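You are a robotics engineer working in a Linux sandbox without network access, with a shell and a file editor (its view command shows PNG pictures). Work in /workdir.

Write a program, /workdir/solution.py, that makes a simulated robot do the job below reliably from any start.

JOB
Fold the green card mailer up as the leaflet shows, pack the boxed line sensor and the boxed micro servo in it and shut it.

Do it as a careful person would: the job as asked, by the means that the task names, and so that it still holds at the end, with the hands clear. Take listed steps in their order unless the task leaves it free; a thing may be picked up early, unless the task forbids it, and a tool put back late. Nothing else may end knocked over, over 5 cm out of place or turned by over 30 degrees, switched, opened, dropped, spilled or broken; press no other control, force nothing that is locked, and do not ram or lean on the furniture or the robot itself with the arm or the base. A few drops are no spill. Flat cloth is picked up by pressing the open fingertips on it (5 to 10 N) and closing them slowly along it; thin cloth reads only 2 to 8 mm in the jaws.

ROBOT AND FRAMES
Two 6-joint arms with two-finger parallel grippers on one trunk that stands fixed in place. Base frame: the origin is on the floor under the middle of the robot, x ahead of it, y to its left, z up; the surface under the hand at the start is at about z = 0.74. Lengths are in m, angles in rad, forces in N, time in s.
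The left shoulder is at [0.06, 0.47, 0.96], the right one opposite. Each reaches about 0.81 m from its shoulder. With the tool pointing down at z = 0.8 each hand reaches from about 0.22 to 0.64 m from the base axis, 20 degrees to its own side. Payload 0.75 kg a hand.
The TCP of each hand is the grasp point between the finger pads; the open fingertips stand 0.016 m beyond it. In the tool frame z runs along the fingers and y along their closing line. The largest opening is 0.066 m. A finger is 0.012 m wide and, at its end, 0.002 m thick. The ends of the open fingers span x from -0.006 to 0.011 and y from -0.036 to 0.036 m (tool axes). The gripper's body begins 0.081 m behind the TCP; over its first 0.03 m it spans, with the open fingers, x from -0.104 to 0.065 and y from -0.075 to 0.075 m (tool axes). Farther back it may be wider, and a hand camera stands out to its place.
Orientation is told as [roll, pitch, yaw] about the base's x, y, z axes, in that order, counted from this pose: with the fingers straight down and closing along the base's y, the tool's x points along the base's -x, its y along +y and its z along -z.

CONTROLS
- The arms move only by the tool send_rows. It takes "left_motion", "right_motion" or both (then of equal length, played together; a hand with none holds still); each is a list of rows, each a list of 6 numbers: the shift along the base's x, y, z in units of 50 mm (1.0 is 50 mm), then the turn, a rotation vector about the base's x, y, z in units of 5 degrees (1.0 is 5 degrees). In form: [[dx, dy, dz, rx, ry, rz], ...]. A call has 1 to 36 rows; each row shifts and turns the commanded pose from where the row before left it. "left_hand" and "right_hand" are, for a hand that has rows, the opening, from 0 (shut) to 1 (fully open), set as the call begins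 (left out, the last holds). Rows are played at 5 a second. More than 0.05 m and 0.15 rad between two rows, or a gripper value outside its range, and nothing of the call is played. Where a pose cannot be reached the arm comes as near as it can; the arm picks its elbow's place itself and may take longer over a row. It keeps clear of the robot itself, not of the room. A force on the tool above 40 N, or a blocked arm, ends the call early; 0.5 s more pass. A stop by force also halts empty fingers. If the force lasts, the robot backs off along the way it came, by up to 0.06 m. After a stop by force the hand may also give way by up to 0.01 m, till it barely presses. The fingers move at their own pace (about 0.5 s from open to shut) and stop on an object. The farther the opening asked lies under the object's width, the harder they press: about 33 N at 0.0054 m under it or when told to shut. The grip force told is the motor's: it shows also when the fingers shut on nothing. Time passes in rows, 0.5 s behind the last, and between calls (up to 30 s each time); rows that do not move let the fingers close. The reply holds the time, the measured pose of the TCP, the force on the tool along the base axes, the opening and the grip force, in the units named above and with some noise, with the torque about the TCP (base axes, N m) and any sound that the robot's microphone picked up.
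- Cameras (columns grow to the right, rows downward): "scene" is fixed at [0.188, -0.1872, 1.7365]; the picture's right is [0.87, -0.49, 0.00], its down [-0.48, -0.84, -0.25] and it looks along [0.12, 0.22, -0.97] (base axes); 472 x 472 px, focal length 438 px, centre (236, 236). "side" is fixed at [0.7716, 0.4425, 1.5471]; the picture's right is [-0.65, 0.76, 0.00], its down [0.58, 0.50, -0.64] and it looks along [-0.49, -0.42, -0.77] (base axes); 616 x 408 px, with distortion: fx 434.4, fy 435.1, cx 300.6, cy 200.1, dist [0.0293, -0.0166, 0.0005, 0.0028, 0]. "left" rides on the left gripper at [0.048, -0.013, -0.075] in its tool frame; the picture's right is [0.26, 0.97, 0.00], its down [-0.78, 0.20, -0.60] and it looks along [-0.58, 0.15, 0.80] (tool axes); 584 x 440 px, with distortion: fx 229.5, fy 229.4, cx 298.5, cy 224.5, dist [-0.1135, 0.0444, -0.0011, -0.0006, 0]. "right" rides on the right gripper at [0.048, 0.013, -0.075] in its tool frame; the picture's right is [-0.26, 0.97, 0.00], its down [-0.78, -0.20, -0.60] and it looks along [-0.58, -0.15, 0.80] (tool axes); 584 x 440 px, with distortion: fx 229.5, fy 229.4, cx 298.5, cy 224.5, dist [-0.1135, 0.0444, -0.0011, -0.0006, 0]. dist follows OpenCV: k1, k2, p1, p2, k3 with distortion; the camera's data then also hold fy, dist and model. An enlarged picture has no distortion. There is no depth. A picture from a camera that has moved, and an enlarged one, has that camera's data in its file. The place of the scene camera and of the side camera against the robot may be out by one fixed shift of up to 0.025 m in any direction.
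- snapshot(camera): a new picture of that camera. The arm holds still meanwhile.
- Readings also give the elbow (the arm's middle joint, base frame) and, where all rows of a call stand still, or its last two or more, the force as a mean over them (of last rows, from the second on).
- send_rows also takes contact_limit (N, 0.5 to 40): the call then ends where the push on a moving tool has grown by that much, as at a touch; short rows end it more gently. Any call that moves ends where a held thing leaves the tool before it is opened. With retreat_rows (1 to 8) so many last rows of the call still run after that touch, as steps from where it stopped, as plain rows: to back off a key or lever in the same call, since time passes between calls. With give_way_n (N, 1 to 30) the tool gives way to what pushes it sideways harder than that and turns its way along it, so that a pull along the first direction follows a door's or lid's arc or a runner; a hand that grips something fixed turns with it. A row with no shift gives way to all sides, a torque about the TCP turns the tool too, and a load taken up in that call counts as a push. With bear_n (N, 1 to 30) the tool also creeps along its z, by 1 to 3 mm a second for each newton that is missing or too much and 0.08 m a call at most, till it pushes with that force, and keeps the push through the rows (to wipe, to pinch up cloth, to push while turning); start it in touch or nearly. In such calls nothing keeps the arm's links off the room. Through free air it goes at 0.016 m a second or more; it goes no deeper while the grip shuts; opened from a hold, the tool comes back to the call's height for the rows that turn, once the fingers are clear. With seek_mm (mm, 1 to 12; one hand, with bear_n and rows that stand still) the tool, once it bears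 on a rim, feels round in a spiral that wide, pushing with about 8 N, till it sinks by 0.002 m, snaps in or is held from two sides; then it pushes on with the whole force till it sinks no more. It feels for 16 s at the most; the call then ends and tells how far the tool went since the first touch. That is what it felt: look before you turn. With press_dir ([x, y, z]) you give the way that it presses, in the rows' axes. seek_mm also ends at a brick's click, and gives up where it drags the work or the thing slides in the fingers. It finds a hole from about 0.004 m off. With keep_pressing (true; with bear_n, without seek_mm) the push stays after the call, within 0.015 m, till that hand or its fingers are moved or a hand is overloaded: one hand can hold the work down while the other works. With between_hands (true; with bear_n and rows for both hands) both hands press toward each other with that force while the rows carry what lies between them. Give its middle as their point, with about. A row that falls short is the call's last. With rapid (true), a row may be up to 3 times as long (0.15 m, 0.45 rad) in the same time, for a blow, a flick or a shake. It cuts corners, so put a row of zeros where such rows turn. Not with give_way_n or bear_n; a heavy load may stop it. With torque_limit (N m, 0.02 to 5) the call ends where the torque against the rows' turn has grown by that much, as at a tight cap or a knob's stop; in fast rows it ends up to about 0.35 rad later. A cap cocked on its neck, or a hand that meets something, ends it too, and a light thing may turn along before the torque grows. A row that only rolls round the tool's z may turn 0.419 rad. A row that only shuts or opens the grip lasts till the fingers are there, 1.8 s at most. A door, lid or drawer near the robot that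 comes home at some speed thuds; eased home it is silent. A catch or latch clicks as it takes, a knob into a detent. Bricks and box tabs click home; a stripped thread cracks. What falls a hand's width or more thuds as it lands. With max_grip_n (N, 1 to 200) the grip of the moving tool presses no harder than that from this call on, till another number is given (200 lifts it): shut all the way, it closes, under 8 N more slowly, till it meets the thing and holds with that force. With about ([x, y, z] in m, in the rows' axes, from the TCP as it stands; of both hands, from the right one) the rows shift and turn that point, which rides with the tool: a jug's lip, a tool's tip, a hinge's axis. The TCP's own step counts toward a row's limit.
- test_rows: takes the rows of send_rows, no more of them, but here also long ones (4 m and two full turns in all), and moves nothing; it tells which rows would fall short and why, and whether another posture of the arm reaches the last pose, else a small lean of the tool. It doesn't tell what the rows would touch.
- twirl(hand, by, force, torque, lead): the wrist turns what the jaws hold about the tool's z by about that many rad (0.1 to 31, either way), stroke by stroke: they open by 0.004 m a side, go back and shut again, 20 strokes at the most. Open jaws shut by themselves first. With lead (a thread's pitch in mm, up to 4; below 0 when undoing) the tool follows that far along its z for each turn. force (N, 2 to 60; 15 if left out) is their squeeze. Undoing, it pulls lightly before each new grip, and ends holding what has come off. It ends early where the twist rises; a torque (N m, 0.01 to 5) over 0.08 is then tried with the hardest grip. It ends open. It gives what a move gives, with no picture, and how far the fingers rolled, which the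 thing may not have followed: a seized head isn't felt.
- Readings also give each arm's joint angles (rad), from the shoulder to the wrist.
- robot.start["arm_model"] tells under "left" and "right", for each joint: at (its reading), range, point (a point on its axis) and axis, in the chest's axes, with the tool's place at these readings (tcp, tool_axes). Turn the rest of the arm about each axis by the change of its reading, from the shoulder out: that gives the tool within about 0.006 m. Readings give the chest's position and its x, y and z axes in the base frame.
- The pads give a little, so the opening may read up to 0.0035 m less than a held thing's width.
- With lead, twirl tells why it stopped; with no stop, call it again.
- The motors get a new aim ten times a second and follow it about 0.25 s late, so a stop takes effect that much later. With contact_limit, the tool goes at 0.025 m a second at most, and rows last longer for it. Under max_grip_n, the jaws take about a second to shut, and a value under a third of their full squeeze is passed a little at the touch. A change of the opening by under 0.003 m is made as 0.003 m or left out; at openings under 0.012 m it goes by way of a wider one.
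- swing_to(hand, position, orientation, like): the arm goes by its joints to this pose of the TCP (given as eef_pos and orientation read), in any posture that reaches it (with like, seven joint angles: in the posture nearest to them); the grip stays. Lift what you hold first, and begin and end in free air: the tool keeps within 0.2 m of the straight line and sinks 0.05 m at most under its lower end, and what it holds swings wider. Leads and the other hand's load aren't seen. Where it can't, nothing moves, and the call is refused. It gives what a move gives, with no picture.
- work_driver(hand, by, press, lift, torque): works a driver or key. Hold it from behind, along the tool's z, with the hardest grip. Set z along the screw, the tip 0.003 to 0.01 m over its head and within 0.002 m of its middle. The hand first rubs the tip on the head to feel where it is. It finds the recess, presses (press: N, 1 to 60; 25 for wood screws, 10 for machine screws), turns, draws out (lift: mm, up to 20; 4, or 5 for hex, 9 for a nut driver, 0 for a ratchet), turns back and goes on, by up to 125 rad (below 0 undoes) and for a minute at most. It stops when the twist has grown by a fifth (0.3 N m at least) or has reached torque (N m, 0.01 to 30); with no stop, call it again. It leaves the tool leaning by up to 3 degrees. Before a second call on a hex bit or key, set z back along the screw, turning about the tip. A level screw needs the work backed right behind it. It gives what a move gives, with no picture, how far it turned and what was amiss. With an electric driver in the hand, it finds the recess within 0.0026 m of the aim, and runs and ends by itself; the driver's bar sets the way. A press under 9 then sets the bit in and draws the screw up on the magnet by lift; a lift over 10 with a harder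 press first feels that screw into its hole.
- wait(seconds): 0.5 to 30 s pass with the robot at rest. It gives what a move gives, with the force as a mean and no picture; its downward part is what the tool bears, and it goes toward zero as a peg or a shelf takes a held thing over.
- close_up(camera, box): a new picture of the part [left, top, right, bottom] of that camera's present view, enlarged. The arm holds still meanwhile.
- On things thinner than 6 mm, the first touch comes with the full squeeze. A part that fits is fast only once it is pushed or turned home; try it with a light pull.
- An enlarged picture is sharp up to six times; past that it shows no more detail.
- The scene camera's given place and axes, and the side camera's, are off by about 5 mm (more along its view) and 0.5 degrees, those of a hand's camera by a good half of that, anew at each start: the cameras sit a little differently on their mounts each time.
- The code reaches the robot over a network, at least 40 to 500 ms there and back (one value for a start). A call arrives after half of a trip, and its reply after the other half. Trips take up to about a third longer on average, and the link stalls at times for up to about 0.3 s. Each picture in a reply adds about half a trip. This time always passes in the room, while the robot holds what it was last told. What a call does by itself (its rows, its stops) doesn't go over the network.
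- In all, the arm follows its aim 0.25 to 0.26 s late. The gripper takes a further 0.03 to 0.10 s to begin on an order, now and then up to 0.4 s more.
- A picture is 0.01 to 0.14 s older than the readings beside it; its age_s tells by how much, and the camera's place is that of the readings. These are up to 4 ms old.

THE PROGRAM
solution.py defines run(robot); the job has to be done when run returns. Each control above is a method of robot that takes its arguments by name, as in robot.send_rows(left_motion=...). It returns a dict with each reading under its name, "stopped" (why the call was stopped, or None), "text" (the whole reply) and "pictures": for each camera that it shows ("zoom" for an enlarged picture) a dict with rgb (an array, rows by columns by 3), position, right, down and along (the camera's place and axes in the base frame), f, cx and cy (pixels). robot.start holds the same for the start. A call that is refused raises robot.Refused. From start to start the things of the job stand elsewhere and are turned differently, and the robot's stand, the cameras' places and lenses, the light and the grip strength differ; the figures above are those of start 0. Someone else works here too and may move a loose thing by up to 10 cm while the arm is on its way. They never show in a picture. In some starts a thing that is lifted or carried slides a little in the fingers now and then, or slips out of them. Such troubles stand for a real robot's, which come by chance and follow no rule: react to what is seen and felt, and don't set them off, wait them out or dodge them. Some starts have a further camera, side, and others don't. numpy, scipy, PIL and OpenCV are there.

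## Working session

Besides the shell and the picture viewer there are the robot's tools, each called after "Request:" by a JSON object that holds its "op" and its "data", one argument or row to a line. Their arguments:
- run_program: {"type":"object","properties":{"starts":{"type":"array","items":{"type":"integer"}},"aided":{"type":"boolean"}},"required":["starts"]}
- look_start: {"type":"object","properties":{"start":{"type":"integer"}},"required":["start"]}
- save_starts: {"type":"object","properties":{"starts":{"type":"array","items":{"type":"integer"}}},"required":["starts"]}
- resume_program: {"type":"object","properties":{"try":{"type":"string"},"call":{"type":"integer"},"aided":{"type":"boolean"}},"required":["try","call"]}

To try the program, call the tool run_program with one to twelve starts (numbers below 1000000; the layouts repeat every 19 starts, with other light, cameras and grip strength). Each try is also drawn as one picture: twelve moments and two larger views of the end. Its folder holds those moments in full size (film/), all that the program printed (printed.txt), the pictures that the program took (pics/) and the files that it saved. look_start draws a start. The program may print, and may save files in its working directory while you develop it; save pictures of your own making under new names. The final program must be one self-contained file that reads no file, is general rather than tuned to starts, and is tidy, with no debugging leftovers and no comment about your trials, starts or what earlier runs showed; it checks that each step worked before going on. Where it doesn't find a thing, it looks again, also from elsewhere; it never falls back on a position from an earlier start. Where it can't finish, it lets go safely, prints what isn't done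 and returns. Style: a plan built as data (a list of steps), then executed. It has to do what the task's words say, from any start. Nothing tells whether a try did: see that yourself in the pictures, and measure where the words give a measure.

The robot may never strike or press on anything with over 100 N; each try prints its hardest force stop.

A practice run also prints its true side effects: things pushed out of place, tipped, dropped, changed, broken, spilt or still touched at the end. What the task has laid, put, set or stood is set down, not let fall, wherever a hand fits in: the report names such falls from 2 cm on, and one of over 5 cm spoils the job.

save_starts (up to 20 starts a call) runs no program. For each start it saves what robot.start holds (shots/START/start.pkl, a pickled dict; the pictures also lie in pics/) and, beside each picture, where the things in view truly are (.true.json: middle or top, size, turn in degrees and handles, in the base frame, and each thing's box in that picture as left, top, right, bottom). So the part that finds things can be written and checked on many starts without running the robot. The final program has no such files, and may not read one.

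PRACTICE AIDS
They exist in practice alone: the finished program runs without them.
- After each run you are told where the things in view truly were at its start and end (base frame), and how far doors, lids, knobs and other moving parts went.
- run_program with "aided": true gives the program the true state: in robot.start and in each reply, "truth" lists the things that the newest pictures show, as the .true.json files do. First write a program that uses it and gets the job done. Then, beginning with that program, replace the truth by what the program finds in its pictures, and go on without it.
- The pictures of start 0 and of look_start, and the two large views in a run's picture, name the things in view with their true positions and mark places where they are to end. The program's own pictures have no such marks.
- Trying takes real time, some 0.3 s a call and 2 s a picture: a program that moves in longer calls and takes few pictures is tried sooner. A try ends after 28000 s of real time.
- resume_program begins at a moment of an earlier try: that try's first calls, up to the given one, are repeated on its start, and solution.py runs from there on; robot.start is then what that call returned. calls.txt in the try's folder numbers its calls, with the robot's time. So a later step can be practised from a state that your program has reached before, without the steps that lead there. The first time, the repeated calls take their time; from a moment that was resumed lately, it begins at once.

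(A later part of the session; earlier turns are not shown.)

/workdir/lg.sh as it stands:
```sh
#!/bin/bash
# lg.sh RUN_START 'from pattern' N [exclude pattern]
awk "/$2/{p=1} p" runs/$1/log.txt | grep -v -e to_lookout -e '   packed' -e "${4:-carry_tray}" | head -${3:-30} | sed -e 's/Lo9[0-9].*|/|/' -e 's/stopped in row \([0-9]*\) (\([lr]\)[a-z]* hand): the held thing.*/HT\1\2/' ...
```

```bash
cd /workdir/f; cat h_plan.py; cat dev.py; cat mk.sh; diff -r ../f_056 . | grep -v pyc | head -120
```

```text
# ---------------------------------------------------------------------------------------------------- the plan

Step = namedtuple('Step', 'name hand action done stand outcomes tries', defaults=[None, [], 3])

# Where the mailer has to lie for both arms to reach: the least and the greatest x, y and yaw.
NEAR = np.array([(330, -6, -1), (358, 24, 10)])
CRANK = np.array([(340, -15, -2), (368, 30, 10)])
NEARER = np.array([(320, -15, -1), (362, 30, 12)])
AHEAD = np.array([(380, -20, -5), (406, 20, 5)])
TRAY = np.array([(374, -24, -5), (406, 24, 5)])
LID = np.array([(364, -18, -5), (399, 18, 5)])


def bent(crease, least):
    return lambda job: job.fold[crease] >= least


def either(*conditions):
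    return lambda job: any(condition(job) for condition in conditions)


def every(*conditions):
    return lambda job: all(condition(job) for condition in conditions)


def locked(side):
    return lambda job: side_rolled(job.fold, side)


def raised(side):
    return every(bent(f'{side} outer', 14), lambda job: job.fold[f'{side} top'] + job.fold[f'{side} inner'] > 12)


def packed(part):
    return lambda job: part in job.packed


def out_of_the_way(part):
    return either(packed(part), lambda job: abs(job.parts.get(part, 0 * Z)[1]) > 315, every(*map(raised, HANDS)))


def lid_within(degrees):
    return lambda job: job.lid_gap() <= degrees


def tried(name, times):
    return lambda job: job.tries[name] >= times


def side_wall_steps(side):
    """A wall whose tabs did not click when it was pressed is squeezed anew."""
    roll, press = f'roll the {side} side wall over', f"click the {side} wall's tabs home"

    def folded(outer, top, inner):
        return {f'{side} outer': outer, f'{side} top': top, f'{side} inner': inner, 'back': 88}

    def clicked(job):
        return job.clicked(side)

    def freshly_rolled(job):
        return side_rolled(job.fold, side) and job.tries[roll] > job.tries[press]

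    return [Step(roll, side, roll_side, either(clicked, freshly_rolled), TRAY,
                 [folded(90, 78, 101), folded(52, 48, 62), folded(48, 42, 10)], 5),
            Step(press, side, seat_tabs, clicked, TRAY, [folded(90, 78, 101), folded(52, 48, 62)], 5)]


def packing_steps(part):
    side, move = 'left' if part.berth > 0 else 'right', f'move the {part.name} clear of the flaps'
    stowed = every(packed(part), lambda job: job.stowed(part))
    return [Step(f'pack the {part.name}', side, partial(pack, part), packed(part), TRAY, tries=5),
            Step(move, side, partial(restow, part), either(stowed, tried(move, 3), bent('left wing', 45)), TRAY)]


EARS = [(side, end) for side in HANDS for end in ('back', 'front')]
EARS_BEGUN = either(*[bent(f'{side} {end} ear', 45) for side, end in EARS], *map(locked, HANDS))
PLAN = [
    *[Step(f'set the {part.name} aside', 'left', partial(set_aside, part), out_of_the_way(part), tries=4)
      for part in (SENSOR, SERVO)],
    Step('raise a wing', 'left', raise_wing, either(bent('left wing', 37), bent('back', 35)), NEAR,
         [{'left wing': 45}], 6),
    Step('crease the front and back walls', 'left', crease_walls, bent('back', 35), CRANK,
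         [{'front': 25, 'back': 54, 'left wing': 5}]),
    Step('stand the back wall up', 'left', set_back_wall,
         either(every(bent('back', 76), tried('stand the back wall up', 1)), bent('front', 60)), NEARER,
         [{'back': 92, 'left back ear': -30, 'right back ear': -30}]),
    Step('stand the front wall up', 'left', set_front_wall, either(bent('front', 86), EARS_BEGUN), AHEAD,
         [{'front': 90, 'left front ear': -14, 'right front ear': -14}], 5),
    *[Step(f'turn the {side} {end} ear in', side, partial(set_ear, end),
           either(bent(f'{side} {end} ear', 79), raised(side)), TRAY, [{f'{side} {end} ear': 90}], 4)
      for side, end in EARS],
    Step('straighten the front wall', None, straighten_front_wall,
         either(lambda job: 84 <= job.fold['front'] <= 89.5, *map(locked, HANDS), tried('straighten the front wall', 3)),
         None, [{'front': 87}]),
    *[Step(f'raise the {side} side wall', side, raise_side, raised(side), TRAY,
           [{f'{side} outer': outer, f'{side} top': top, f'{side} inner': 2} for outer, top in ((47, 21), (21, 46))], 4)
      for side in HANDS],
    *side_wall_steps('left'),
    *side_wall_steps('right'),
    *packing_steps(SERVO),
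    *packing_steps(SENSOR),
    *[Step(f'turn the {side} wing in', side, set_wing, either(bent(f'{side} wing', 82), lid_within(60)), TRAY,
           [{f'{side} wing': 89}]) for side in HANDS],
    Step('crease the tuck flap', None, crease_tuck, either(bent('tuck', 28), lid_within(60)), LID, [{'tuck': 40}]),
    Step('shut the lid', None, shut_lid, lid_within(22), LID, [{'lid': 90, 'tuck': 88}, {'lid': 54, 'tuck': 60}]),
    Step('press the lid home', None, press_lid,
         either(lid_within(7), every(lid_within(10), tried('press the lid home', 2))), None, [{'lid': 90}]),
]


def square_up(job, stand, strictly):
    """Bring the mailer to where both arms can do the next step. Tells whether it had to be moved."""
    in_place = (abs(job.pose - stand.mean(0)) <= np.ptp(stand, axis=0) * (0.36 if strictly else 0.5)).all()
    if in_place or job.lid_gap() < 70:
        return False
    job.tries['square the mailer up'] += 1
    if job.tries['square the mailer up'] > 20:
        raise GiveUp('the mailer does not stay where it is put')
    (carry_tray if job.fold['front'] > 70 else drag_blank)(job, stand.mean(0))
    return True


def execute(job, plan):
    """Carry out the first step that is not done, look at the result, and so on."""
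    while step := next((step for step in plan if not step.done(job)), None):
        outcomes, clicks = [], job.rig.clicks
        try:
            attempt = job.tries[step.name]
            if step.stand is None or not square_up(job, step.stand, strictly=attempt > 0):
                if attempt >= step.tries:
                    raise GiveUp(f'could not {step.name}')
                job.tries[step.name] += 1
                outcomes = step.outcomes
                step.action(Site(job, step.hand, attempt))
        except Setback as reason:
            print(f'Setback while trying to {step.name}: {reason}')
            job.withdraw()
        job.clicks[step.hand] += job.rig.clicks - clicks
        job.survey(*outcomes)
        job.check_contents()


def run(robot):
    job = Job(robot)
    try:
        job.calibrate()
        for part in (SENSOR, SERVO):
            job.locate(part)
        job.survey()
        execute(job, PLAN)
        print('The mailer is folded, packed and shut.')
    except (GiveUp, Setback, robot.Refused) as reason:
        print(f'Stopping: {reason}.')
        print('Not done:', '; '.join(step.name for step in PLAN if not step.done(job)))
        try:
            job.withdraw()
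            job.to_lookout()
        except (Setback, robot.Refused):
            print('The hands could not be drawn back fully.')


# ======== development wrapper (not part of the final program)
import os, pickle, glob, sys, json, time as _time
SHORT={'front':'F','back':'B','lid':'lid','tuck':'tk'}
for _s in HANDS:
    for _a,_b in(('outer','o'),('top','t'),('inner','i'),('front ear','fe'),('back ear','be'),('wing','w')): SHORT[f'{_s} {_a}']=_s[0].upper()+_b
TRUE={'fold':{},'pose':None,'parts':{}}
def _truth(r):
    for t in r.get('truth',[]):
        n=t['name'].replace('green card mailer','').strip()
        if 'now' in t: TRUE['fold'][n.replace(' wall top',' top').replace(' wall','').replace('lid wing','wing').replace(' flap','')]=t['now']
        elif n=='': TRUE['pose']=np.array([t['centre'][0]*1e3,t['centre'][1]*1e3,(t['yaw']+270)%360-180]); TRUE['tilt']=t['tilt']
        elif 'boxed' in n: TRUE['parts'][n]=np.array([t['centre'][0]*1e3,t['centre'][1]*1e3,t['yaw'],t['centre'][2]*1e3-740])
def _f(v,n=0): return '['+' '.join(f'{x:.{n}f}' for x in np.ravel(v))+']'
def _fold(f): return ' '.join(f'{SHORT[k]}{f[k]:.0f}' for k in CREASES if k in f and abs(f[k])>2.5)
def log(*a):
    with open('log.txt','a') as f: print(*a,file=f)
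class Spy:
    def __init__(s,r): s.r=r; s.start=r.start; s.Refused=r.Refused; s.t=r.start['time_s']; _truth(r.start); s.pics=[]; s.text=''
    def __getattr__(s,n):
        def call(**k):
            r=getattr(s.r,n)(**k); _truth(r); s.t=r.get('time_s',s.t)
            if n=='close_up': s.pics=s.pics[-2:]+[r['pictures']['zoom']['rgb']]
            else: s.text+=' '.join(l for l in r['text'].split('\n') if not l.startswith(('stops so','time_s','left_','right_','left joints','right joints','chest','taken')))[:150]; s.last=r
            return r
        return call
def _wrap(cls,name,after):
    old=getattr(cls,name)
    def new(s,*a,**k):
        try: r=old(s,*a,**k)
        except Exception as e: after(s,a,k,e); raise
        after(s,a,k,r); return r
    setattr(cls,name,new)
def _moved(rig,a,k,r):
    fr=sys._getframe(2)
    while fr.f_code.co_name in('move','approach','new','make_up','_smove'): fr=fr.f_back
    o=f'  {rig.robot.t:.0f} {fr.f_code.co_name}:{fr.f_lineno}'
    for h in a[0] if isinstance(a[0],dict) else []:
        arm=rig.arms[h]; tip=arm.pose()[0]; e=tip-tip_pose(h,arm.target())[0]
        if JOB.pose is not None: tip=np.r_[JOB.to_mailer_frame(tip)[:2],tip[2]]
        o+=f" {h[0]}{_f(tip)}e{_f(e)}F{_f(rig.robot.last[h+'_wrist_force'])}g{arm.gap:.0f}"
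    if TRUE['pose'] is not None: o+=f" M{_f(TRUE['pose'])}{'/%d'%TRUE['tilt'] if TRUE['tilt'] else ''} "+_fold({k:v for k,v in TRUE['fold'].items() if abs(v-LASTF.get(k,0))>2.5})
    log(o,rig.robot.text); rig.robot.text=''
LASTF={}
def _surveyed(job,a,k,r):
    sp=job.rig.robot; o=f"{sp.t:.1f} SURVEY {_f(job.pose,1)} q{r if isinstance(r,float) else 0:.2f} {_fold(job.fold)}"
    if TRUE['pose'] is not None:
        o+=f" | dpose{_f(job.pose-TRUE['pose'],1)} "+' '.join(f'{SHORT[k]}:{v:.0f}/{job.fold[k]:.0f}' for k,v in TRUE['fold'].items() if abs(v-job.fold[k])>4)
    log(o); LASTF.update(TRUE['fold'])
    pickle.dump({'views':[(tuple(v.camera),cv2.imencode('.png',p)[1]) for v,p in zip(job.views,sp.pics)],'true':TRUE,'before':BEFORE,'outcomes':a,'pose':job.pose,'fold':job.fold},open(f'survey_{sp.t:06.1f}.pkl','wb'))
    BEFORE.update(pose=job.pose.copy(),fold=dict(job.fold))
    if isinstance(r,Exception) and not HYBRID: return
    if HYBRID and TRUE['pose'] is not None:
        job.fold.update({k:v for k,v in TRUE['fold'].items() if abs(v-job.fold[k])>4})
def _save(job,a,k,r):
    sp=job.rig.robot
    d={k:v for k,v in job.__dict__.items() if k not in('rig','views','parts','packed','calibrate','locate','survey')}
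    pickle.dump({'job':d,'parts':{p.name:v for p,v in job.parts.items()},'packed':{p.name:v for p,v in job.packed.items()},'scene':tuple(job.rig.scene),'arms':{h:a.__dict__ for h,a in job.rig.arms.items()},'true':TRUE,'shapes':job.rig.shapes,'lenses':{k:tuple(v) for k,v in job.rig.lenses.items()},'mounts':job.rig.mounts},open(f'state_{sp.t:06.1f}.pkl','wb'))
    if job.packed: log('   packed',{p.name[6:]:_f(v) for p,v in job.packed.items()})
BEFORE={}
_tl=Job.to_lookout
def _to_lookout(s,*a): TRUE['fold'].clear(); _tl(s,*a)
Job.to_lookout=_to_lookout
_wrap(Rig,'move',_moved); _wrap(Rig,'wait',_moved); _wrap(Job,'survey',_surveyed); _wrap(Job,'check_contents',_save)
_wrap(Job,'calibrate',lambda j,a,k,r:log('CAL',_f(j.pose,1),TRUE['pose'],*[_f(x.errors*([1e3]*6+[1]*3+[1e3]*3)) for x in j.rig.arms.values()],r or ''))
_wrap(Job,'follow',lambda j,a,k,r:log('FOLLOW',_f(j.pose,1),TRUE['pose'],r or ''))
_wrap(Job,'sight_with',lambda j,a,k,r:r or log('   no sight',a))
_wrap(Job,'locate',lambda j,a,k,r:log('LOCATE',a[0].name,r if isinstance(r,Exception) else _f(r),TRUE['parts'].get(a[0].name)))
_Site=Site.__init__
def _site(s,job,hand,attempt):
    _Site(s,job,hand,attempt); st=sys._getframe(1).f_locals.get('step')
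    if st:
        log('STEP',st.name,attempt)
        if STOP and STOP in st.name: raise SystemExit
Site.__init__=_site
_print=print
def print(*a,**k):
    _print(*a,**k)
    if not k: log('PRINT',*a)
_run=run; _Job=Job.__init__
def run(robot):
    global JOB
    sp=Spy(robot)
    def init(s,r):
        global JOB
        JOB=s
        if sp.t<1: return _Job(s,r)
        fs=[f for f in glob.glob(f"/workdir/runs/{RESUME}_start{os.getcwd().split('start')[1].split('_')[0]}/state_*.pkl") if abs(float(f[-10:-4])-sp.t)<4]; d=pickle.load(open(fs[0],'rb'))
        s.rig=Rig.__new__(Rig); s.rig.robot=r; s.rig.scene=Camera(*d['scene']); s.rig.shapes=d['shapes']; s.rig.lenses={k:Camera(*v) for k,v in d['lenses'].items()}; s.rig.mounts=d['mounts']; s.rig.clicks=0; s.rig.arms={}
        for h in HANDS: s.rig.arms[h]=Arm.__new__(Arm); s.rig.arms[h].__dict__.update(d['arms'][h]); s.rig.arms[h].read(r.start); s.rig.arms[h].restart()
        s.__dict__.update(d['job']); P={p.name:p for p in(SERVO,SENSOR)}; s.parts={P[k]:v for k,v in d['parts'].items()}; s.packed={P[k]:np.array([4.,P[k].berth,0]) for k in d['packed']}; TRUE.update(d['true']); s.views=[]
        s.calibrate=lambda:None; loc=s.locate; n=[0]
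        def locate(p):
            n[0]+=1
            if n[0]>2: return loc(p)
        s.locate=locate; sv=s.survey
        def survey(*a):
            sv(*a)
            if not a: s.check_contents()
        s.survey=survey
    Job.__init__=init
    try: _run(sp)
    except SystemExit: pass
    print('t',sp.t,{k:v for k,v in JOB.tries.items() if v>1})
FINE=os.path.exists('/workdir/FINE') and open('/workdir/FINE').read().split()
_note=Rig.note
def _fine(s,reply):
    r=_note(s,reply); names=[]; fr=sys._getframe(1)
    while fr: names.append(fr.f_code.co_name); fr=fr.f_back
    Rig.ROWS_PER_CALL=36
    if FINE and any(n in names for n in FINE) and 'approach' not in names:
        o='      .'
        for h,arm in s.arms.items():
            tip=arm.pose()[0]; o+=f" {h[0]}{_f(np.r_[JOB.to_mailer_frame(tip)[:2],tip[2]])}F{_f(reply[h+'_wrist_force'])}"
        log(o,f"M{_f(TRUE['pose'])}/{TRUE['tilt']}",_fold({k:TRUE['fold'][k] for k in('back','lid','tuck') if k in TRUE['fold']}),(reply['stopped'] or '')[:18])
    return r
Rig.note=_fine

if os.path.exists('/workdir/MISPLACE'):
    _lay=lay_in_berth; _seen=set()
    def lay_in_berth(part,site):
        if part in _seen: return _lay(part,site)
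        _seen.add(part); v=part.berth*SIGN[site.hand]
        u,v,yaw=(-14,v,8) if part is SENSOR else (-8,v-14,-35)
        axes=leaning(-14,0,270+yaw); site.move(60,[((u,v,30),axes)],carrying=True)
        b=site.place(((u,v,0),axes),site.hand); put_down(site.rig,site.hand,part,b.tip,b.axes)
        site.move(150, [((-12, v, 100), INTO_TRAY), ((-30, 160, 140), INTO_TRAY)])

if os.path.exists('/workdir/SABOTAGE'):
    _n=int(os.getcwd().split('start')[1].split('_')[0]); SAB=json.load(open('/workdir/SABOTAGE')).get(str(_n),[])
    _src=open('/workdir/solution.py').read()
    if 'underbent' in SAB:
        _s=_src[_src.index('def shut_lid('):_src.index('def press_lid(')].replace('def shut_lid','def bad_shut').replace('40, 62, 116','46, 62, 80').replace(', on_tuck(88, 41, 2, 7), on_tuck(104, 40, 2, 6)','').replace('expect(corner, 12','expect(corner, 92')
        exec(_s); PLAN[-2]=PLAN[-2]._replace(action=lambda site:(shut_lid if site.attempt else bad_shut)(site))
    _sm=Site.move; _cnt=Counter()
    def _smove(s,*a,**k):
        name=sys._getframe(1).f_code.co_name; _cnt[name]+=1
        for item in SAB:
            if item[0]==name and item[1]==_cnt[name]:
                log('SABOTAGE',item)
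                if item[2]=='drop':
                    _sm(s,150,[((-15,160,100),INTO_TRAY),((item[3],item[4],100),INTO_TRAY)],rest=1); _sm(s,100,[((item[3],item[4],100),INTO_TRAY)],gap=66,rest=3)
                elif item[2]=='part': _sm(s,a[0],a[1][:item[3]],rest=1)
                else: _sm(s,*a,**k)
                for arm in s.rig.arms.values(): arm.restart()
                raise Setback('sabotage')
        _sm(s,*a,**k)
    Site.move=_smove
#!/bin/bash
# f/mk.sh            -> final program;   f/mk.sh dev [HYBRID] [STOP] [RESUME run]
cd /workdir/f; cat a_base.py b_model.py c_vision.py d_motion.py e_job.py g_moves.py h_plan.py > ../solution.py
if [ "$1" = dev ]; then cat dev.py >> ../solution.py; printf "HYBRID=${2:-0}\nSTOP='$3'\nRESUME='$4'\n" >> ../solution.py; fi
python3 -m py_compile ../solution.py && wc -l ../solution.py
diff -r ../f_056/dev.py ./dev.py
37c37
<     while fr.f_code.co_name in('move','approach','new','make_up'): fr=fr.f_back
---
>     while fr.f_code.co_name in('move','approach','new','make_up','_smove'): fr=fr.f_back
128a129,149
> 
> if os.path.exists('/workdir/SABOTAGE'):
>     _n=int(os.getcwd().split('start')[1].split('_')[0]); SAB=json.load(open('/workdir/SABOTAGE')).get(str(_n),[])
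>     _src=open('/workdir/solution.py').read()
>     if 'underbent' in SAB:
>         _s=_src[_src.index('def shut_lid('):_src.index('def press_lid(')].replace('def shut_lid','def bad_shut').replace('40, 62, 116','46, 62, 80').replace(', on_tuck(88, 41, 2, 7), on_tuck(104, 40, 2, 6)','').replace('expect(corner, 12','expect(corner, 92')
>         exec(_s); PLAN[-2]=PLAN[-2]._replace(action=lambda site:(shut_lid if site.attempt else bad_shut)(site))
>     _sm=Site.move; _cnt=Counter()
>     def _smove(s,*a,**k):
>         name=sys._getframe(1).f_code.co_name; _cnt[name]+=1
>         for item in SAB:
>             if item[0]==name and item[1]==_cnt[name]:
>                 log('SABOTAGE',item)
>                 if item[2]=='drop':
>                     _sm(s,150,[((-15,160,100),INTO_TRAY),((item[3],item[4],100),INTO_TRAY)],rest=1); _sm(s,100,[((item[3],item[4],100),INTO_TRAY)],gap=66,rest=3)
>                 elif item[2]=='part': _sm(s,a[0],a[1][:item[3]],rest=1)
>                 else: _sm(s,*a,**k)
>                 for arm in s.rig.arms.values(): arm.restart()
>                 raise Setback('sabotage')
>         _sm(s,*a,**k)
>     Site.move=_smove
diff -r ../f_056/e_job.py ./e_job.py
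176c176
<         for part in (SERVO, SENSOR):
---
>         for part in {SERVO, SENSOR} - set(self.packed):
diff -r ../f_056/g_moves.py ./g_moves.py
190,201d189
< def nudge_front_wall(site):
<     """Folding the ears lets the front wall sink outwards a little: push it upright again."""
<     axes = leaning(-11, 28, 90)
<     site.approach([((-70, 150, 150), axes), ((-88, 60, 85), axes)],
<                   [((-30, -170, 160), leaning(-10, -10, 240)), ((-8, -38, 100), INTO_TRAY)], 0, 40)
<     site.move(120, [((-84, 55, 48), axes)], [((2, -38, 14), INTO_TRAY)], trim=True, rest=1)
<     site.move(60, hold=pin(2, -38, INTO_TRAY, 15))
<     site.move(40, [((-63, 55, 48), axes)], rest=3)
<     site.move(150, [((-75, 55, 50), axes), ((-80, 70, 100), axes), ((-70, 160, 160), axes)],
<               [((2, -38, 14), INTO_TRAY), ((-12, -45, 100), INTO_TRAY), ((-25, -110, 160), INTO_TRAY)])
< 
< 
271a260,261
>     if site.arm.pose()[0][2] > inner_finger(52, 46, 2).tip[2] + 12:
>         raise Setback('the inner wall catches on its way down')
549c539
<     site, axes = Site(job, None, 0), leaning(-6 - overhang / 4, 14, 0)
---
>     site, axes = Site(job, None, 0), leaning(-3.5 - overhang / 3, 14, 0)
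560a551,555
> 
> 
> def straighten_front_wall(site):
>     """Folding the ears makes the front wall lean in or out. Gripped, it takes the slant of the fingers."""
>     carry_tray(site.job, TRAY.mean(0))
diff -r ../f_056/h_plan.py ./h_plan.py
92,94c92,94
<     Step('straighten the front wall', 'left', nudge_front_wall,
<          either(bent('front', 85), every(*map(locked, HANDS)), tried('straighten the front wall', 3),
<                 every(bent('front', 83), tried('straighten the front wall', 1))), TRAY, [{'front': 87}]),
---
>     Step('straighten the front wall', None, straighten_front_wall,
>          either(lambda job: 84 <= job.fold['front'] <= 89.5, *map(locked, HANDS), tried('straighten the front wall', 3)),
>          None, [{'front': 87}]),
```

```bash
cd /workdir; sed -n 250,262p f/g_moves.py; for s in 62 73 66; do echo == $s; grep -E 'STEP|SURVEY|PRINT|SABOT' runs/057_start$s/log.txt | awk '/right front ear/{p=1} p' | awk '/pack the/{exit} 1' | cut -c1-200; done
```

```text
    site.move(50, hold=pin(0, -33, ON_FLOOR, 16))
    site.move(70, [inner_finger(v - 10, z + 3, 22, gap), inner_finger(min(108, v - 15), over + 4, 20 + wider / 4, gap),
                   inner_finger(77 - wider, over, 16 + wider / 2, gap)], rest=1)
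    site.move(50, [inner_finger(60 - wider, (over + 68) / 2, 12 + wider / 2, gap)])
    site.move(50, [inner_finger(52, by_curl(68, 68, 66, 56), 7)], gap=48, rest=1)
    site.move(120, hold=[((0, -33, 8), ON_FLOOR), ((-12, -42, 80), ON_FLOOR), ((-15, -100, 140), ON_FLOOR)])
    site.move(200, hold=round_the_wing[:2], by_joints=True)
    site.move(120, hold=round_the_wing[2:], trim=True, rest=1)
    site.move(50, hold=[((62, -78, 85), on_lid)], rest=2)
    site.move(50, [inner_finger(52, 46, 2)], rest=1)
    if site.arm.pose()[0][2] > inner_finger(52, 46, 2).tip[2] + 12:
        raise Setback('the inner wall catches on its way down')
    site.move(50, [inner_finger(58, 28, 0, 38)], gap=38, rest=1)
== 62
STEP turn the right front ear in 0
394.6 SURVEY [397.6 4.7 -0.6] q0.87 F87 B86 Lo-3 Li7 Lfe88 Lbe90 Lw3 Ro-3 Ri8 Rfe92 Rbe92 | dpose[3.6 -1.3 -0.6] Li:0/7 Ri:1/8
STEP raise the left side wall 0
429.0 SURVEY [398.1 4.2 -0.9] q0.86 F87 B84 lid3 Lo46 Lt4 Li24 Lfe89 Lbe90 Lw4 Ro-3 Ri7 Rfe92 Rbe92 | dpose[4.1 -0.8 -0.9] Li:4/24 Lt:23/4 Ri:1/7
STEP raise the right side wall 0
466.9 SURVEY [398.1 4.6 -0.9] q0.88 F86 B84 lid3 Lo46 Lt5 Li23 Lfe89 Lbe90 Lw5 Ro45 Rt17 Ri13 Rfe92 Rbe91 | dpose[3.1 -1.4 -0.9] Li:4/23 Ri:4/13 Lt:23/5 Rt:24/17
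STEP roll the left side wall over 0
535.5 SURVEY [397.5 1.3 -1.1] q0.88 F87 B90 lid3 Lo51 Lt39 Li79 Lfe80 Lbe83 Lw4 Ro43 Rt11 Ri17 Rfe92 Rbe92 | dpose[3.5 -1.7 -0.1] Ri:4/17 Lt:53/39 Rt:24/11 Li:64/79 Lfe:89/80 Lbe:89/83
STEP roll the left side wall over 1
604.8 SURVEY [399.6 0.8 -2.0] q0.92 F88 B90 lid3 Lo52 Lt29 Li90 Lfe75 Lbe82 Lw4 Ro43 Rt9 Ri19 Rfe92 Rbe92 | dpose[3.6 -2.2 0.0] Ri:3/19 Rt:24/9 Lt:52/29 Li:65/90 Lfe:89/75 Lbe:89/82
STEP roll the left side wall over 2
674.0 SURVEY [401.5 0.7 -2.8] q0.92 F88 B90 Lo88 Lt71 Li112 Lfe75 Lbe82 Lw5 Ro42 Rt8 Ri20 Rfe91 Rbe92 | dpose[3.5 -2.3 -0.8] Ri:3/20 Rt:24/8 Lfe:90/75 Li:108/112 Lbe:90/82
STEP click the left wall's tabs home 0
686.2 SURVEY [403.0 -0.1 -3.2] q0.93 F88 B90 lid3 Lo92 Lt73 Li112 Lfe75 Lbe82 Lw5 Ro41 Rt8 Ri20 Rfe90 Rbe91 | dpose[4.0 -1.1 -0.2] Ri:3/20 Rt:24/8 Lfe:90/75 Li:107/112 Lbe:90/82
701.8 SURVEY [392.3 -1.1 -1.7] q0.88 F87 B90 Lo91 Lt72 Li112 Lfe75 Lbe82 Lw5 Ro42 Rt9 Ri19 Rfe90 Rbe91 | dpose[3.3 -1.1 -0.7] Ri:3/19 Rt:24/9 Lfe:90/75 Li:107/112 Lbe:90/82
STEP click the left wall's tabs home 1
713.7 SURVEY [393.6 -2.2 -2.0] q0.90 F87 B90 Lo91 Lt73 Li112 Lfe75 Lbe82 Lw5 Ro42 Rt9 Ri19 Rfe91 Rbe91 | dpose[3.6 -2.2 -1.0] Ri:3/19 Rt:24/9 Lfe:90/75 Li:107/112 Lbe:90/82
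STEP click the left wall's tabs home 2
726.6 SURVEY [394.4 -2.1 -2.3] q0.89 F87 B90 Lo92 Lt48 Li83 Lfe85 Lbe81 Lw5 Ro42 Rt9 Ri19 Rfe90 Rbe91 | dpose[3.4 -1.1 -0.3] Ri:3/19 Rt:23/9 Lt:70/48 Lfe:90/85 Li:107/83 Lbe:90/81
STEP roll the left side wall over 3
794.7 SURVEY [395.4 -3.7 -3.2] q0.91 F87 B90 Lo87 Lt71 Li112 Lfe85 Lbe81 Lw5 Ro42 Rt8 Ri19 Rfe91 Rbe92 | dpose[3.4 -1.7 -0.2] Ri:3/19 Rt:23/8 Lt:65/71 Lfe:90/85 Li:66/112 Lbe:89/81
STEP click the left wall's tabs home 3
807.6 SURVEY [395.9 -5.1 -3.2] q0.91 F87 B90 Lo51 Lt33 Li79 Lfe77 Lbe80 Lw4 Ro42 Rt8 Ri19 Rfe92 Rbe92 | dpose[3.9 -2.1 -0.2] Ri:3/19 Rt:23/8 Lt:55/33 Li:56/79 Lfe:88/77 Lbe:89/80
STEP roll the left side wall over 4
877.0 SURVEY [398.1 -5.8 -4.2] q0.89 F86 B90 lid3 Lo90 Lt84 Li95 Lfe90 Lbe90 Lw4 Ro41 Rt9 Ri18 Rfe90 Rbe91 | dpose[4.1 -1.8 -0.2] Ri:3/18 Rt:23/9
STEP roll the right side wall over 0
945.6 SURVEY [399.4 -2.0 -4.4] q0.89 F87 B90 lid3 Lo90 Lt84 Li95 Lfe90 Lbe90 Lw5 Ro90 Rt84 Ri95 Rfe90 Rbe90 | dpose[3.4 -1.0 -0.4] 
== 73
STEP turn the right front ear in 0
386.9 SURVEY [403.5 2.7 -0.8] q0.84 F85 B84 Li5 Lfe89 Lbe93 Lw8 Ro-3 Ri4 Rfe91 Rbe91 | dpose[-0.5 -2.3 -0.8] Li:0/5 Ri:0/4
STEP raise the left side wall 0
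422.5 SURVEY [403.7 2.1 -1.1] q0.86 F85 B83 Lo45 Lt16 Li14 Lfe89 Lbe93 Lw8 Ri4 Rfe91 Rbe91 | dpose[-0.3 -2.9 -1.1] Li:4/14 Lt:24/16
STEP raise the right side wall 0
457.4 SURVEY [402.7 3.8 -0.8] q0.87 F85 B83 Lo45 Lt9 Li20 Lfe89 Lbe93 Lw9 Ro27 Rt29 Ri21 Rfe91 Rbe90 | dpose[-0.3 -2.2 -0.8] Li:4/20 Ri:3/21 Lt:24/9 Rt:45/29
STEP roll the left side wall over 0
525.2 SURVEY [402.4 0.5 -1.0] q0.85 F86 B90 lid3 Lo90 Lt71 Li112 Lfe89 Lbe93 Lw10 Ro26 Rt27 Ri21 Rfe91 Rbe89 | dpose[-0.6 -2.5 -1.0] Ri:3/21 Rt:44/27 Li:107/112
STEP click the left wall's tabs home 0
537.1 SURVEY [404.2 -3.2 -1.8] q0.87 F86 B90 Lo54 Lt37 Li71 Lfe76 Lbe79 Lw9 Ro26 Rt26 Ri21 Rfe91 Rbe90 | dpose[-0.8 -3.2 -0.8] Ri:3/21 Lt:53/37 Rt:44/26 Li:56/71 Lfe:88/76 Lbe:89/79
552.4 SURVEY [392.8 -0.4 -1.4] q0.86 F89 B89 Lo52 Lt42 Li65 Lfe78 Lbe80 Lw9 Ro26 Rt26 Ri22 Rfe91 Rbe89 | dpose[-0.2 -2.4 -0.4] Ri:3/22 Lt:52/42 Rt:44/26 Li:56/65 Lfe:88/78 Lbe:89/80
STEP roll the left side wall over 1
620.1 SURVEY [393.3 -3.6 -2.6] q0.88 F88 B90 Lo90 Lt71 Li112 Lfe78 Lbe80 Lw9 Ro25 Rt26 Ri21 Rfe90 Rbe89 | dpose[-0.7 -2.6 -0.6] Ri:3/21 Rt:44/26 Lt:77/71 Lfe:90/78 Li:102/112 Lbe:90/80
STEP click the left wall's tabs home 1
632.3 SURVEY [394.1 -5.8 -3.5] q0.88 F88 B90 Lo90 Lt84 Li95 Lfe90 Lbe90 Lw9 Ro26 Rt26 Ri21 Rfe91 Rbe89 | dpose[-0.9 -2.8 -0.5] Ri:3/21 Rt:44/26
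STEP roll the right side wall over 0
700.3 SURVEY [397.8 -3.3 -3.9] q0.89 F88 B89 lid3 Lo90 Lt84 Li95 Lfe90 Lbe90 Lw9 Ro90 Rt84 Ri95 Rfe90 Rbe90 | dpose[-0.2 -2.3 -0.9] 
== 66
STEP turn the right front ear in 0
387.3 SURVEY [398.1 1.5 -0.6] q0.86 F87 B85 Li5 Lfe92 Lbe93 Lw6 Ri4 Rfe89 Rbe90 | dpose[2.1 -3.5 -0.6] Li:0/5
STEP raise the left side wall 0
SABOTAGE ['raise_side', 9, 'stop']
PRINT Setback while trying to raise the left side wall: sabotage
416.9 SURVEY [381.8 -15.7 -1.0] q0.86 F87 B85 Lo3 Lt12 Li-4 Lfe91 Lbe92 Lw6 Ri3 Rfe90 Rbe90 | dpose[1.8 -3.7 0.0] Lt:-1/12
STEP raise the left side wall 1
PRINT Setback while trying to raise the left side wall: stopped in row 8 (right hand): the force on the tool passed its limit at 40 N (the readings are from after the stop); the commanded pose is now 
434.6 SURVEY [391.6 -4.0 -0.0] q0.93 F76 B85 Lo3 Lt4 Li-3 Lfe91 Lbe92 Lw6 Ri3 Rfe71 Rbe89 | dpose[1.6 -4.0 -0.0] Lt:-1/4
STEP turn the right front ear in 1
466.0 SURVEY [391.3 -3.5 -0.0] q0.93 F76 B85 Lo3 Lt3 Li-4 Lfe92 Lbe93 Lw6 Rfe90 Rbe89 | dpose[2.3 -3.5 -0.0] Lt:-1/3
STEP straighten the front wall 0
480.5 SURVEY [386.2 -1.7 -1.4] q0.89 F88 B84 Lo3 Lt3 Lfe91 Lbe92 Lw6 Ri3 Rfe90 Rbe89 | dpose[2.2 -3.7 -0.4] 
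STEP raise the left side wall 2
514.4 SURVEY [385.4 -3.3 -1.5] q0.89 F88 B83 Lo47 Lt13 Li12 Lfe92 Lbe92 Lw6 Ri3 Rfe90 Rbe89 | dpose[2.4 -3.3 -0.5] Li:1/12 Lt:23/13
STEP raise the right side wall 0
549.1 SURVEY [386.1 -2.4 -0.9] q0.91 F87 B83 Lo46 Lt7 Li18 Lfe92 Lbe92 Lw7 Ro46 Rt16 Ri13 Rfe90 Rbe89 | dpose[2.1 -3.4 0.1] Ri:3/13 Li:1/18 Rt:24/16 Lt:23/7
STEP roll the left side wall over 0
617.0 SURVEY [384.6 -6.3 -1.3] q0.91 F87 B90 Lo52 Lt39 Li78 Lfe99 Lbe88 Lw7 Ro44 Rt9 Ri18 Rfe90 Rbe90 | dpose[1.6 -4.3 -0.3] Ri:3/18 Rt:23/9 Lt:53/39 Li:64/78 Lfe:89/99
STEP roll the left side wall over 1
685.2 SURVEY [386.0 -7.4 -2.2] q0.89 F88 B90 lid3 Lo90 Lt75 Li112 Lfe99 Lbe88 Lw7 Ro42 Rt8 Ri20 Rfe89 Rbe89 | dpose[2.0 -3.4 -0.2] Ri:3/20 Rt:23/8 Lt:79/75 Lfe:90/99 Li:100/112
STEP click the left wall's tabs home 0
697.0 SURVEY [386.9 -9.6 -2.9] q0.89 F88 B90 Lo90 Lt84 Li95 Lfe90 Lbe90 Lw7 Ro42 Rt8 Ri20 Rfe89 Rbe89 | dpose[1.9 -3.6 0.1] Ri:3/20 Rt:23/8
STEP roll the right side wall over 0
764.9 SURVEY [387.9 -6.2 -4.0] q0.90 F88 B89 lid3 Lo90 Lt84 Li95 Lfe90 Lbe90 Lw8 Ro90 Rt84 Ri95 Rfe90 Rbe90 | dpose[1.9 -3.2 0.0] 
```

```bash
cd /workdir; for r in 056 057; do for d in runs/${r}_start*; do echo -n "$d: "; grep -E 'STEP' $d/log.txt | grep -E 'straighten|roll|click' | sed -e 's/STEP //' -e 's/ the//; s/ side wall over//; s/ wall.s tabs home//; s/ front wall//' | tr '\n' ';'; echo; done; done
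```

```text
runs/056_start50: roll left 0;roll right 0;
runs/056_start51: roll left 0;roll right 0;
runs/056_start52: roll left 0;click left 0;roll right 0;
runs/056_start53: straighten 0;roll left 0;roll right 0;
runs/056_start54: straighten 0;roll left 0;roll right 0;
runs/056_start55: roll left 0;roll right 0;roll right 1;
runs/056_start56: roll left 0;roll right 0;
runs/056_start57: roll left 0;roll right 0;
runs/056_start58: straighten 0;roll left 0;roll right 0;
runs/056_start59: straighten 0;roll left 0;roll left 1;roll right 0;
runs/056_start60: roll left 0;roll right 0;
runs/056_start61: roll left 0;roll right 0;
runs/057_start62: roll left 0;roll left 1;roll left 2;click left 0;click left 1;click left 2;roll left 3;click left 3;roll left 4;roll right 0;
runs/057_start63: roll left 0;roll right 0;
runs/057_start64: 
runs/057_start65: roll left 0;roll right 0;click right 0;
runs/057_start66: straighten 0;roll left 0;roll left 1;click left 0;roll right 0;
runs/057_start67: roll left 0;roll left 1;roll right 0;
runs/057_start68: 
runs/057_start69: 
runs/057_start70: roll left 0;roll right 0;
runs/057_start71: roll left 0;roll right 0;
runs/057_start72: roll left 0;roll right 0;
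runs/057_start73: roll left 0;click left 0;roll left 1;click left 1;roll right 0;
```

```bash
cd /workdir; ./lg.sh 057_start62 'STEP roll the left side wall over 0' 62; echo; ./lg.sh 057_start62 'STEP roll the left side wall over 4' 26
```

```text
STEP roll the left side wall over 0
  472 roll_side:1258 l[-3 196 123]e[1 -2 1]F[-0 -1 1]g48 r[-15 -34 93]e[-1 -1 -2]F[-1 -3 -0]g0 M[395 6 0] F87 B85 
  474 roll_side:1259 l[-3 196 80]e[1 -2 1]F[1 -0 2]g48 r[1 -34 12]e[1 -1 -2]F[-3 -3 1]g0 M[395 6 0] F87 B85 
  476 roll_side:1260 r[1 -33 6]e[1 -0 1]F[-0 2 16]g0 M[395 6 0] F87 B85 
  478 roll_side:1261 l[-4 101 82]e[-0 1 -1]F[-3 4 1]g48 M[395 6 0] F87 B85 Lo90 Lt31 
  479 roll_side:1263 l[-3 87 73]e[1 4 -1]F[-3 6 0]g48 M[395 6 0] F87 B85 Lo90 Lt55 Li12 
  481 roll_side:1264 l[-1 78 66]e[2 2 1]F[-2 5 2]g48 M[395 6 0] F87 B85 Lo90 Lt73 Li12 
  484 roll_side:1265 r[-13 -98 141]e[2 2 1]F[1 3 -1]g0 M[395 5 0] F87 B85 Lo90 Lt74 Li11 
  495 roll_side:1266 r[105 -186 125]e[0 -1 -0]F[-5 -2 1]g0 M[395 3 0] F87 B85 Lo90 Lt74 Li10 
  496 roll_side:1267 r[106 -75 85]e[-2 3 -0]F[-6 -3 2]g0 M[395 3 0] F87 B85 Lo90 Lt74 Li10 
  498 roll_side:1268 r[64 -79 83]e[2 -1 -2]F[5 1 -3]g0 M[394 3 -1] F87 B85 Lo90 Lt74 Li10 
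  500 roll_side:1269 l[-2 76 49]e[1 -0 3]F[-3 4 3]g48 M[394 3 -1] F87 B85 Lo90 Lt99 Li15 
  501 roll_side:1272 l[-3 75 32]e[0 -2 4]F[-1 4 4]g38 M[393 6 -1] F87 B85 Lo90 Lt99 Li38 
  502 roll_side:1273 l[-2 79 19]e[1 -4 7]F[0 -0 10]g26 M[394 3 -1] F87 B85 Lo90 Lt98 Li61 
  504 roll_side:1275 l[-2 83 18]e[1 -5 6]F[2 -5 1]g8 M[394 -1 -1]/1 F87 B85 Lo90 Lt70 Li110 Ro43 
  506 roll_side:1279 l[-2 83 18]e[1 -5 6]F[2 -5 1]g9 M[394 0 -1] F87 B85 Lo90 Lt70 Li110 Ro43 
  508 roll_side:1280 l[-3 86 6]e[-0 -2 1]F[0 -3 8]g9 M[393 3 -1] F87 B85 Lo90 Lt70 Li110 Ro43 
  509 roll_side:1281 r[109 -186 124]e[4 -1 -1]F[5 2 -2]g0 M[393 3 -1] F87 B91 Lo90 Lt70 Li110 Ro43 
  521 roll_side:1282 r[-16 -47 110]e[-2 -2 0]F[-2 -3 2]g0 M[393 3 -1] F87 B91 Lo90 Lt71 Li110 Ro43 
  522 roll_side:1283 r[1 -42 15]e[1 -2 1]F[-2 -3 2]g0 M[394 3 -1] F87 B91 Lo90 Lt71 Li110 Ro43 
  524 roll_side:1284 r[2 -42 6]e[2 -2 1]F[-1 1 13]g0 M[393 3 -1] F87 B91 Lo90 Lt71 Li110 Ro43 
  526 roll_side:1285 l[-2 92 11]e[1 2 -1]F[2 -4 -2]g30 M[394 3 -1] F87 B91 Lo90 Lt69 Li109 Ro43 
  527 roll_side:1286 l[-2 104 20]e[1 -0 0]F[3 -3 -1]g66 M[394 3 -1] F87 B91 Lo90 Lt69 Li109 Ro43 
  529 roll_side:1287 l[-18 167 151]e[2 -3 1]F[2 -3 -2]g66 M[394 3 -1] F87 B91 Lo90 Lt69 Li109 Ro43 
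  532 roll_side:1288 r[-20 -110 161]e[5 0 1]F[3 4 -0]g0 M[394 3 -1] F87 B91 Lo52 Lt53 Li64 Ro43 
535.5 SURVEY [397.5 1.3 -1.1] q0.88 F87 B90 lid3 Lo51 Lt39 Li79 Lfe80 Lbe83 Lw4 Ro43 Rt11 Ri17 Rfe92 Rbe92 | dpose[3.5 -1.7 -0.1] Ri:4/17 Lt:53/39 Rt:24/11 Li:64/79 Lfe:89/80 Lbe:89/83
STEP roll the left side wall over 1
  541 roll_side:1258 l[-5 188 120]e[0 -1 0]F[1 -0 2]g66 r[-16 -34 95]e[-2 -1 -0]F[-2 -3 1]g0 M[394 3 -1] F87 B91 
  543 roll_side:1259 l[-4 187 59]e[0 -2 -0]F[1 -1 1]g66 r[1 -35 14]e[1 -2 0]F[-2 -4 2]g0 M[394 3 -1] F87 B91 
  545 roll_side:1260 r[2 -35 6]e[2 -2 1]F[1 2 15]g0 M[394 4 -1] F87 B91 
  547 roll_side:1261 l[-7 92 54]e[-2 2 -1]F[-3 3 1]g66 M[394 4 -1] F87 B91 Lo57 
  548 roll_side:1263 l[-6 76 55]e[-1 2 -2]F[-4 5 1]g66 M[394 4 -1] F87 B91 Lo75 
  550 roll_side:1264 l[-5 78 52]e[-1 3 -1]F[-4 5 -0]g48 M[394 4 -1] F87 B91 Lo82 
  553 roll_side:1265 r[-12 -98 140]e[3 2 0]F[2 3 -1]g0 M[395 -2 0] F87 B91 Lo77 
  564 roll_side:1266 r[106 -186 125]e[1 -1 -0]F[-4 -1 0]g0 M[396 -4 0] F87 B91 Lo76 
  565 roll_side:1267 r[108 -75 85]e[-0 3 0]F[-5 -2 2]g0 M[396 -5 0] F87 B91 Lo76 
  567 roll_side:1268 r[64 -80 83]e[2 -2 -2]F[5 3 -2]g0 M[395 -5 -1] F87 B91 Lo76 
  568 roll_side:1269 l[-3 73 50]e[1 -3 5]F[-2 2 4]g48 M[395 -6 -1] F87 B91 Lo80 Lt44 Li79 Lfe95 
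  570 roll_side:1272 l[-4 76 29]e[-1 -1 1]F[-1 3 2]g38 M[394 -2 -2] F88 B91 Lo87 Lt62 Li86 
  572 roll_side:1273 l[-5 84 10]e[-2 1 -2]F[1 -2 2]g26 M[394 5 -2] F88 B91 Lo89 Lt75 Li89 
  573 roll_side:1275 l[-5 89 10]e[-2 1 -2]F[1 -2 -3]g8 M[395 2 -2] F88 B91 Lo90 Lt69 Li111 
  575 roll_side:1279 l[-6 91 10]e[-3 3 -2]F[-0 -1 -2]g9 M[394 4 -1] F88 B91 Lo90 Lt69 Li111 
  577 roll_side:1280 l[-5 90 6]e[-2 2 1]F[-2 2 9]g9 M[395 3 -1] F88 B91 Lo90 Lt70 Li110 
  579 roll_side:1281 r[110 -188 124]e[5 -3 -1]F[4 1 -2]g0 M[395 3 -1] F88 B91 Lo90 Lt70 Li110 
  590 roll_side:1282 r[-16 -47 109]e[-2 -2 -1]F[-3 -3 1]g0 M[395 3 -1] F88 B91 Lo90 Lt70 Li110 
  592 roll_side:1283 r[0 -42 15]e[0 -2 1]F[-4 -3 1]g0 M[395 3 -1] F88 B91 Lo90 Lt70 Li110 
  593 roll_side:1284 r[0 -42 6]e[0 -2 1]F[-2 -2 15]g0 M[395 3 -1] F88 B91 Lo90 Lt70 Li110 
  595 roll_side:1285 l[-1 93 11]e[2 3 -1]F[1 -2 -2]g30 M[396 2 -2] F88 B91 Lo90 Lt69 Li109 
  596 roll_side:1286 l[-2 105 21]e[1 1 1]F[2 -3 -2]g66 M[396 2 -2] F88 B91 Lo90 Lt69 Li109 
  598 roll_side:1287 l[-18 169 152]e[2 -1 2]F[3 -2 -0]g66 M[396 2 -2] F88 B91 Lo90 Lt66 Li100 
  601 roll_side:1288 r[-23 -110 161]e[2 -0 1]F[3 3 -0]g0 M[396 3 -2] F88 B91 
604.8 SURVEY [399.6 0.8 -2.0] q0.92 F88 B90 lid3 Lo52 Lt29 Li90 Lfe75 Lbe82 Lw4 Ro43 Rt9 Ri19 Rfe92 Rbe92 | dpose[3.6 -2.2 0.0] Ri:3/19 Rt:24/9 Lt:52/29 Li:65/90 Lfe:89/75 Lbe:89/82
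STEP roll the left side wall over 2
  610 roll_side:1258 l[-5 188 120]e[0 -0 1]F[0 1 2]g66 r[-15 -35 93]e[-1 -1 -2]F[-2 -3 0]g0 M[396 3 -2] F88 B91 
  612 roll_side:1259 l[-4 188 60]e[1 -0 0]F[1 -2 2]g66 r[2 -36 14]e[2 -3 -0]F[-1 -2 2]g0 M[396 3 -2] F88 B91 
  614 roll_side:1260 r[2 -35 6]e[2 -2 1]F[-1 -0 16]g0 M[397 4 -2] F88 B91 
  616 roll_side:1261 l[-7 92 54]e[-2 2 -2]F[-2 3 0]g66 M[397 4 -2] F88 B91 Lo58 
  617 roll_side:1263 l[-6 76 56]e[-1 3 -2]F[-3 5 1]g66 M[397 4 -2] F88 B91 Lo75 
  619 roll_side:1264 l[-5 78 51]e[-1 2 -2]F[-2 4 0]g48 M[397 4 -2] F88 B91 Lo82 
  622 roll_side:1265 r[-14 -99 139]e[1 1 -1]F[2 4 -1]g0 M[397 -2 -1] F88 B91 Lo78 
  633 roll_side:1266 r[105 -185 124]e[0 -0 -1]F[-4 -1 0]g0 M[398 -4 -1] F88 B91 Lo77 
  635 roll_side:1267 r[106 -75 84]e[-2 3 -1]F[-5 -2 2]g0 M[398 -5 -1] F88 B91 Lo77 

STEP roll the left side wall over 4
  813 roll_side:1258 l[-2 187 121]e[2 -1 1]F[1 -0 2]g66 r[-15 -33 95]e[-1 -0 -0]F[-2 -2 -1]g0 M[392 -3 -3] F86 B91 
  815 roll_side:1259 l[-3 186 60]e[1 -2 1]F[0 -0 2]g66 r[1 -35 14]e[1 -2 -0]F[-2 -3 1]g0 M[392 -3 -3] F86 B91 
  817 roll_side:1260 r[2 -34 6]e[2 -2 1]F[1 1 15]g0 M[393 -3 -3] F86 B91 
  819 roll_side:1261 l[-6 92 54]e[-0 2 -1]F[-3 3 1]g66 M[393 -3 -3] F86 B91 Lo58 Li60 
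  820 roll_side:1263 l[-5 77 56]e[-0 3 -1]F[-4 4 1]g66 M[393 -3 -3] F86 B91 Lo75 Li60 
  822 roll_side:1264 l[-4 78 51]e[-0 2 -2]F[-3 4 1]g48 M[393 -3 -3] F86 B91 Lo82 Li62 
  825 roll_side:1265 r[-13 -97 140]e[2 2 0]F[2 3 -1]g0 M[393 -8 -3] F86 B91 Lo77 Li65 
  836 roll_side:1266 r[105 -186 124]e[0 -1 -1]F[-4 -1 1]g0 M[393 -10 -3] F86 B91 Lo77 Li65 
  838 roll_side:1267 r[107 -76 84]e[-1 2 -1]F[-5 -2 1]g0 M[393 -10 -3] F86 B91 Lo77 Li65 
  840 roll_side:1268 r[64 -79 85]e[2 -1 -0]F[5 2 -3]g0 M[392 -11 -3] F86 B91 Lo77 Li65 
  840 roll_side:1269 l[-2 74 50]e[1 -2 5]F[-3 4 4]g48 M[392 -11 -4] F87 B91 Lo79 Lt44 Li80 Lfe91 
  842 roll_side:1272 l[-3 77 29]e[0 -0 1]F[-3 4 2]g38 M[392 -8 -4] F87 B91 Lo87 Lt61 Li87 
  844 roll_side:1273 l[-4 86 9]e[-1 3 -3]F[-0 1 1]g26 M[392 0 -4] F87 B91 Lo89 Lt74 Li90 
  846 roll_side:1275 l[-4 88 9]e[-1 0 -3]F[2 -5 0]g8 M[393 -5 -3] F86 B91 Lo90 Lt69 Li111 
  847 roll_side:1279 l[-3 89 10]e[-0 1 -2]F[2 -4 1]g9 M[394 -4 -3]/1 F86 B91 Lo90 Lt69 Li111 
  849 roll_side:1280 l[-3 89 6]e[0 1 1]F[-2 2 10]g9 M[393 -4 -4] F86 B91 Lo90 Lt80 Li100 heard: click, click
  851 roll_side:1281 r[109 -187 124]e[4 -2 -1]F[4 1 -3]g0 M[393 -4 -4] F86 B91 Lo90 Lt80 Li100 
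  862 roll_side:1282 r[-15 -46 110]e[-1 -1 0]F[-2 -3 0]g0 M[394 -4 -4] F86 B91 Lo90 Lt80 Li100 
  864 roll_side:1283 r[1 -42 16]e[1 -2 2]F[-2 -4 1]g0 M[394 -4 -4] F86 B91 Lo90 Lt80 Li100 
  865 roll_side:1284 r[1 -43 6]e[0 -3 1]F[-1 1 13]g0 M[394 -4 -4] F86 B91 Lo90 Lt80 Li100 
  867 roll_side:1285 l[0 92 13]e[3 2 1]F[3 -3 -2]g30 M[394 -4 -4] F86 B91 Lo90 Lt80 Li99 
  868 roll_side:1286 l[-0 105 20]e[3 1 -0]F[3 -3 -2]g66 M[394 -4 -4] F86 B91 Lo90 Lt80 Li99 
  871 roll_side:1287 l[-18 170 152]e[2 -0 2]F[4 -4 -0]g66 M[394 -4 -4] F86 B91 Lo90 Lt80 Li99 
  873 roll_side:1288 r[-22 -110 163]e[3 0 3]F[3 3 0]g0 M[394 -4 -4] F86 B91 Lo90 Lt80 Li99 
877.0 SURVEY [398.1 -5.8 -4.2] q0.89 F86 B90 lid3 | dpose[4.1 -1.8 -0.2] Ri:3/18 Rt:23/9
```

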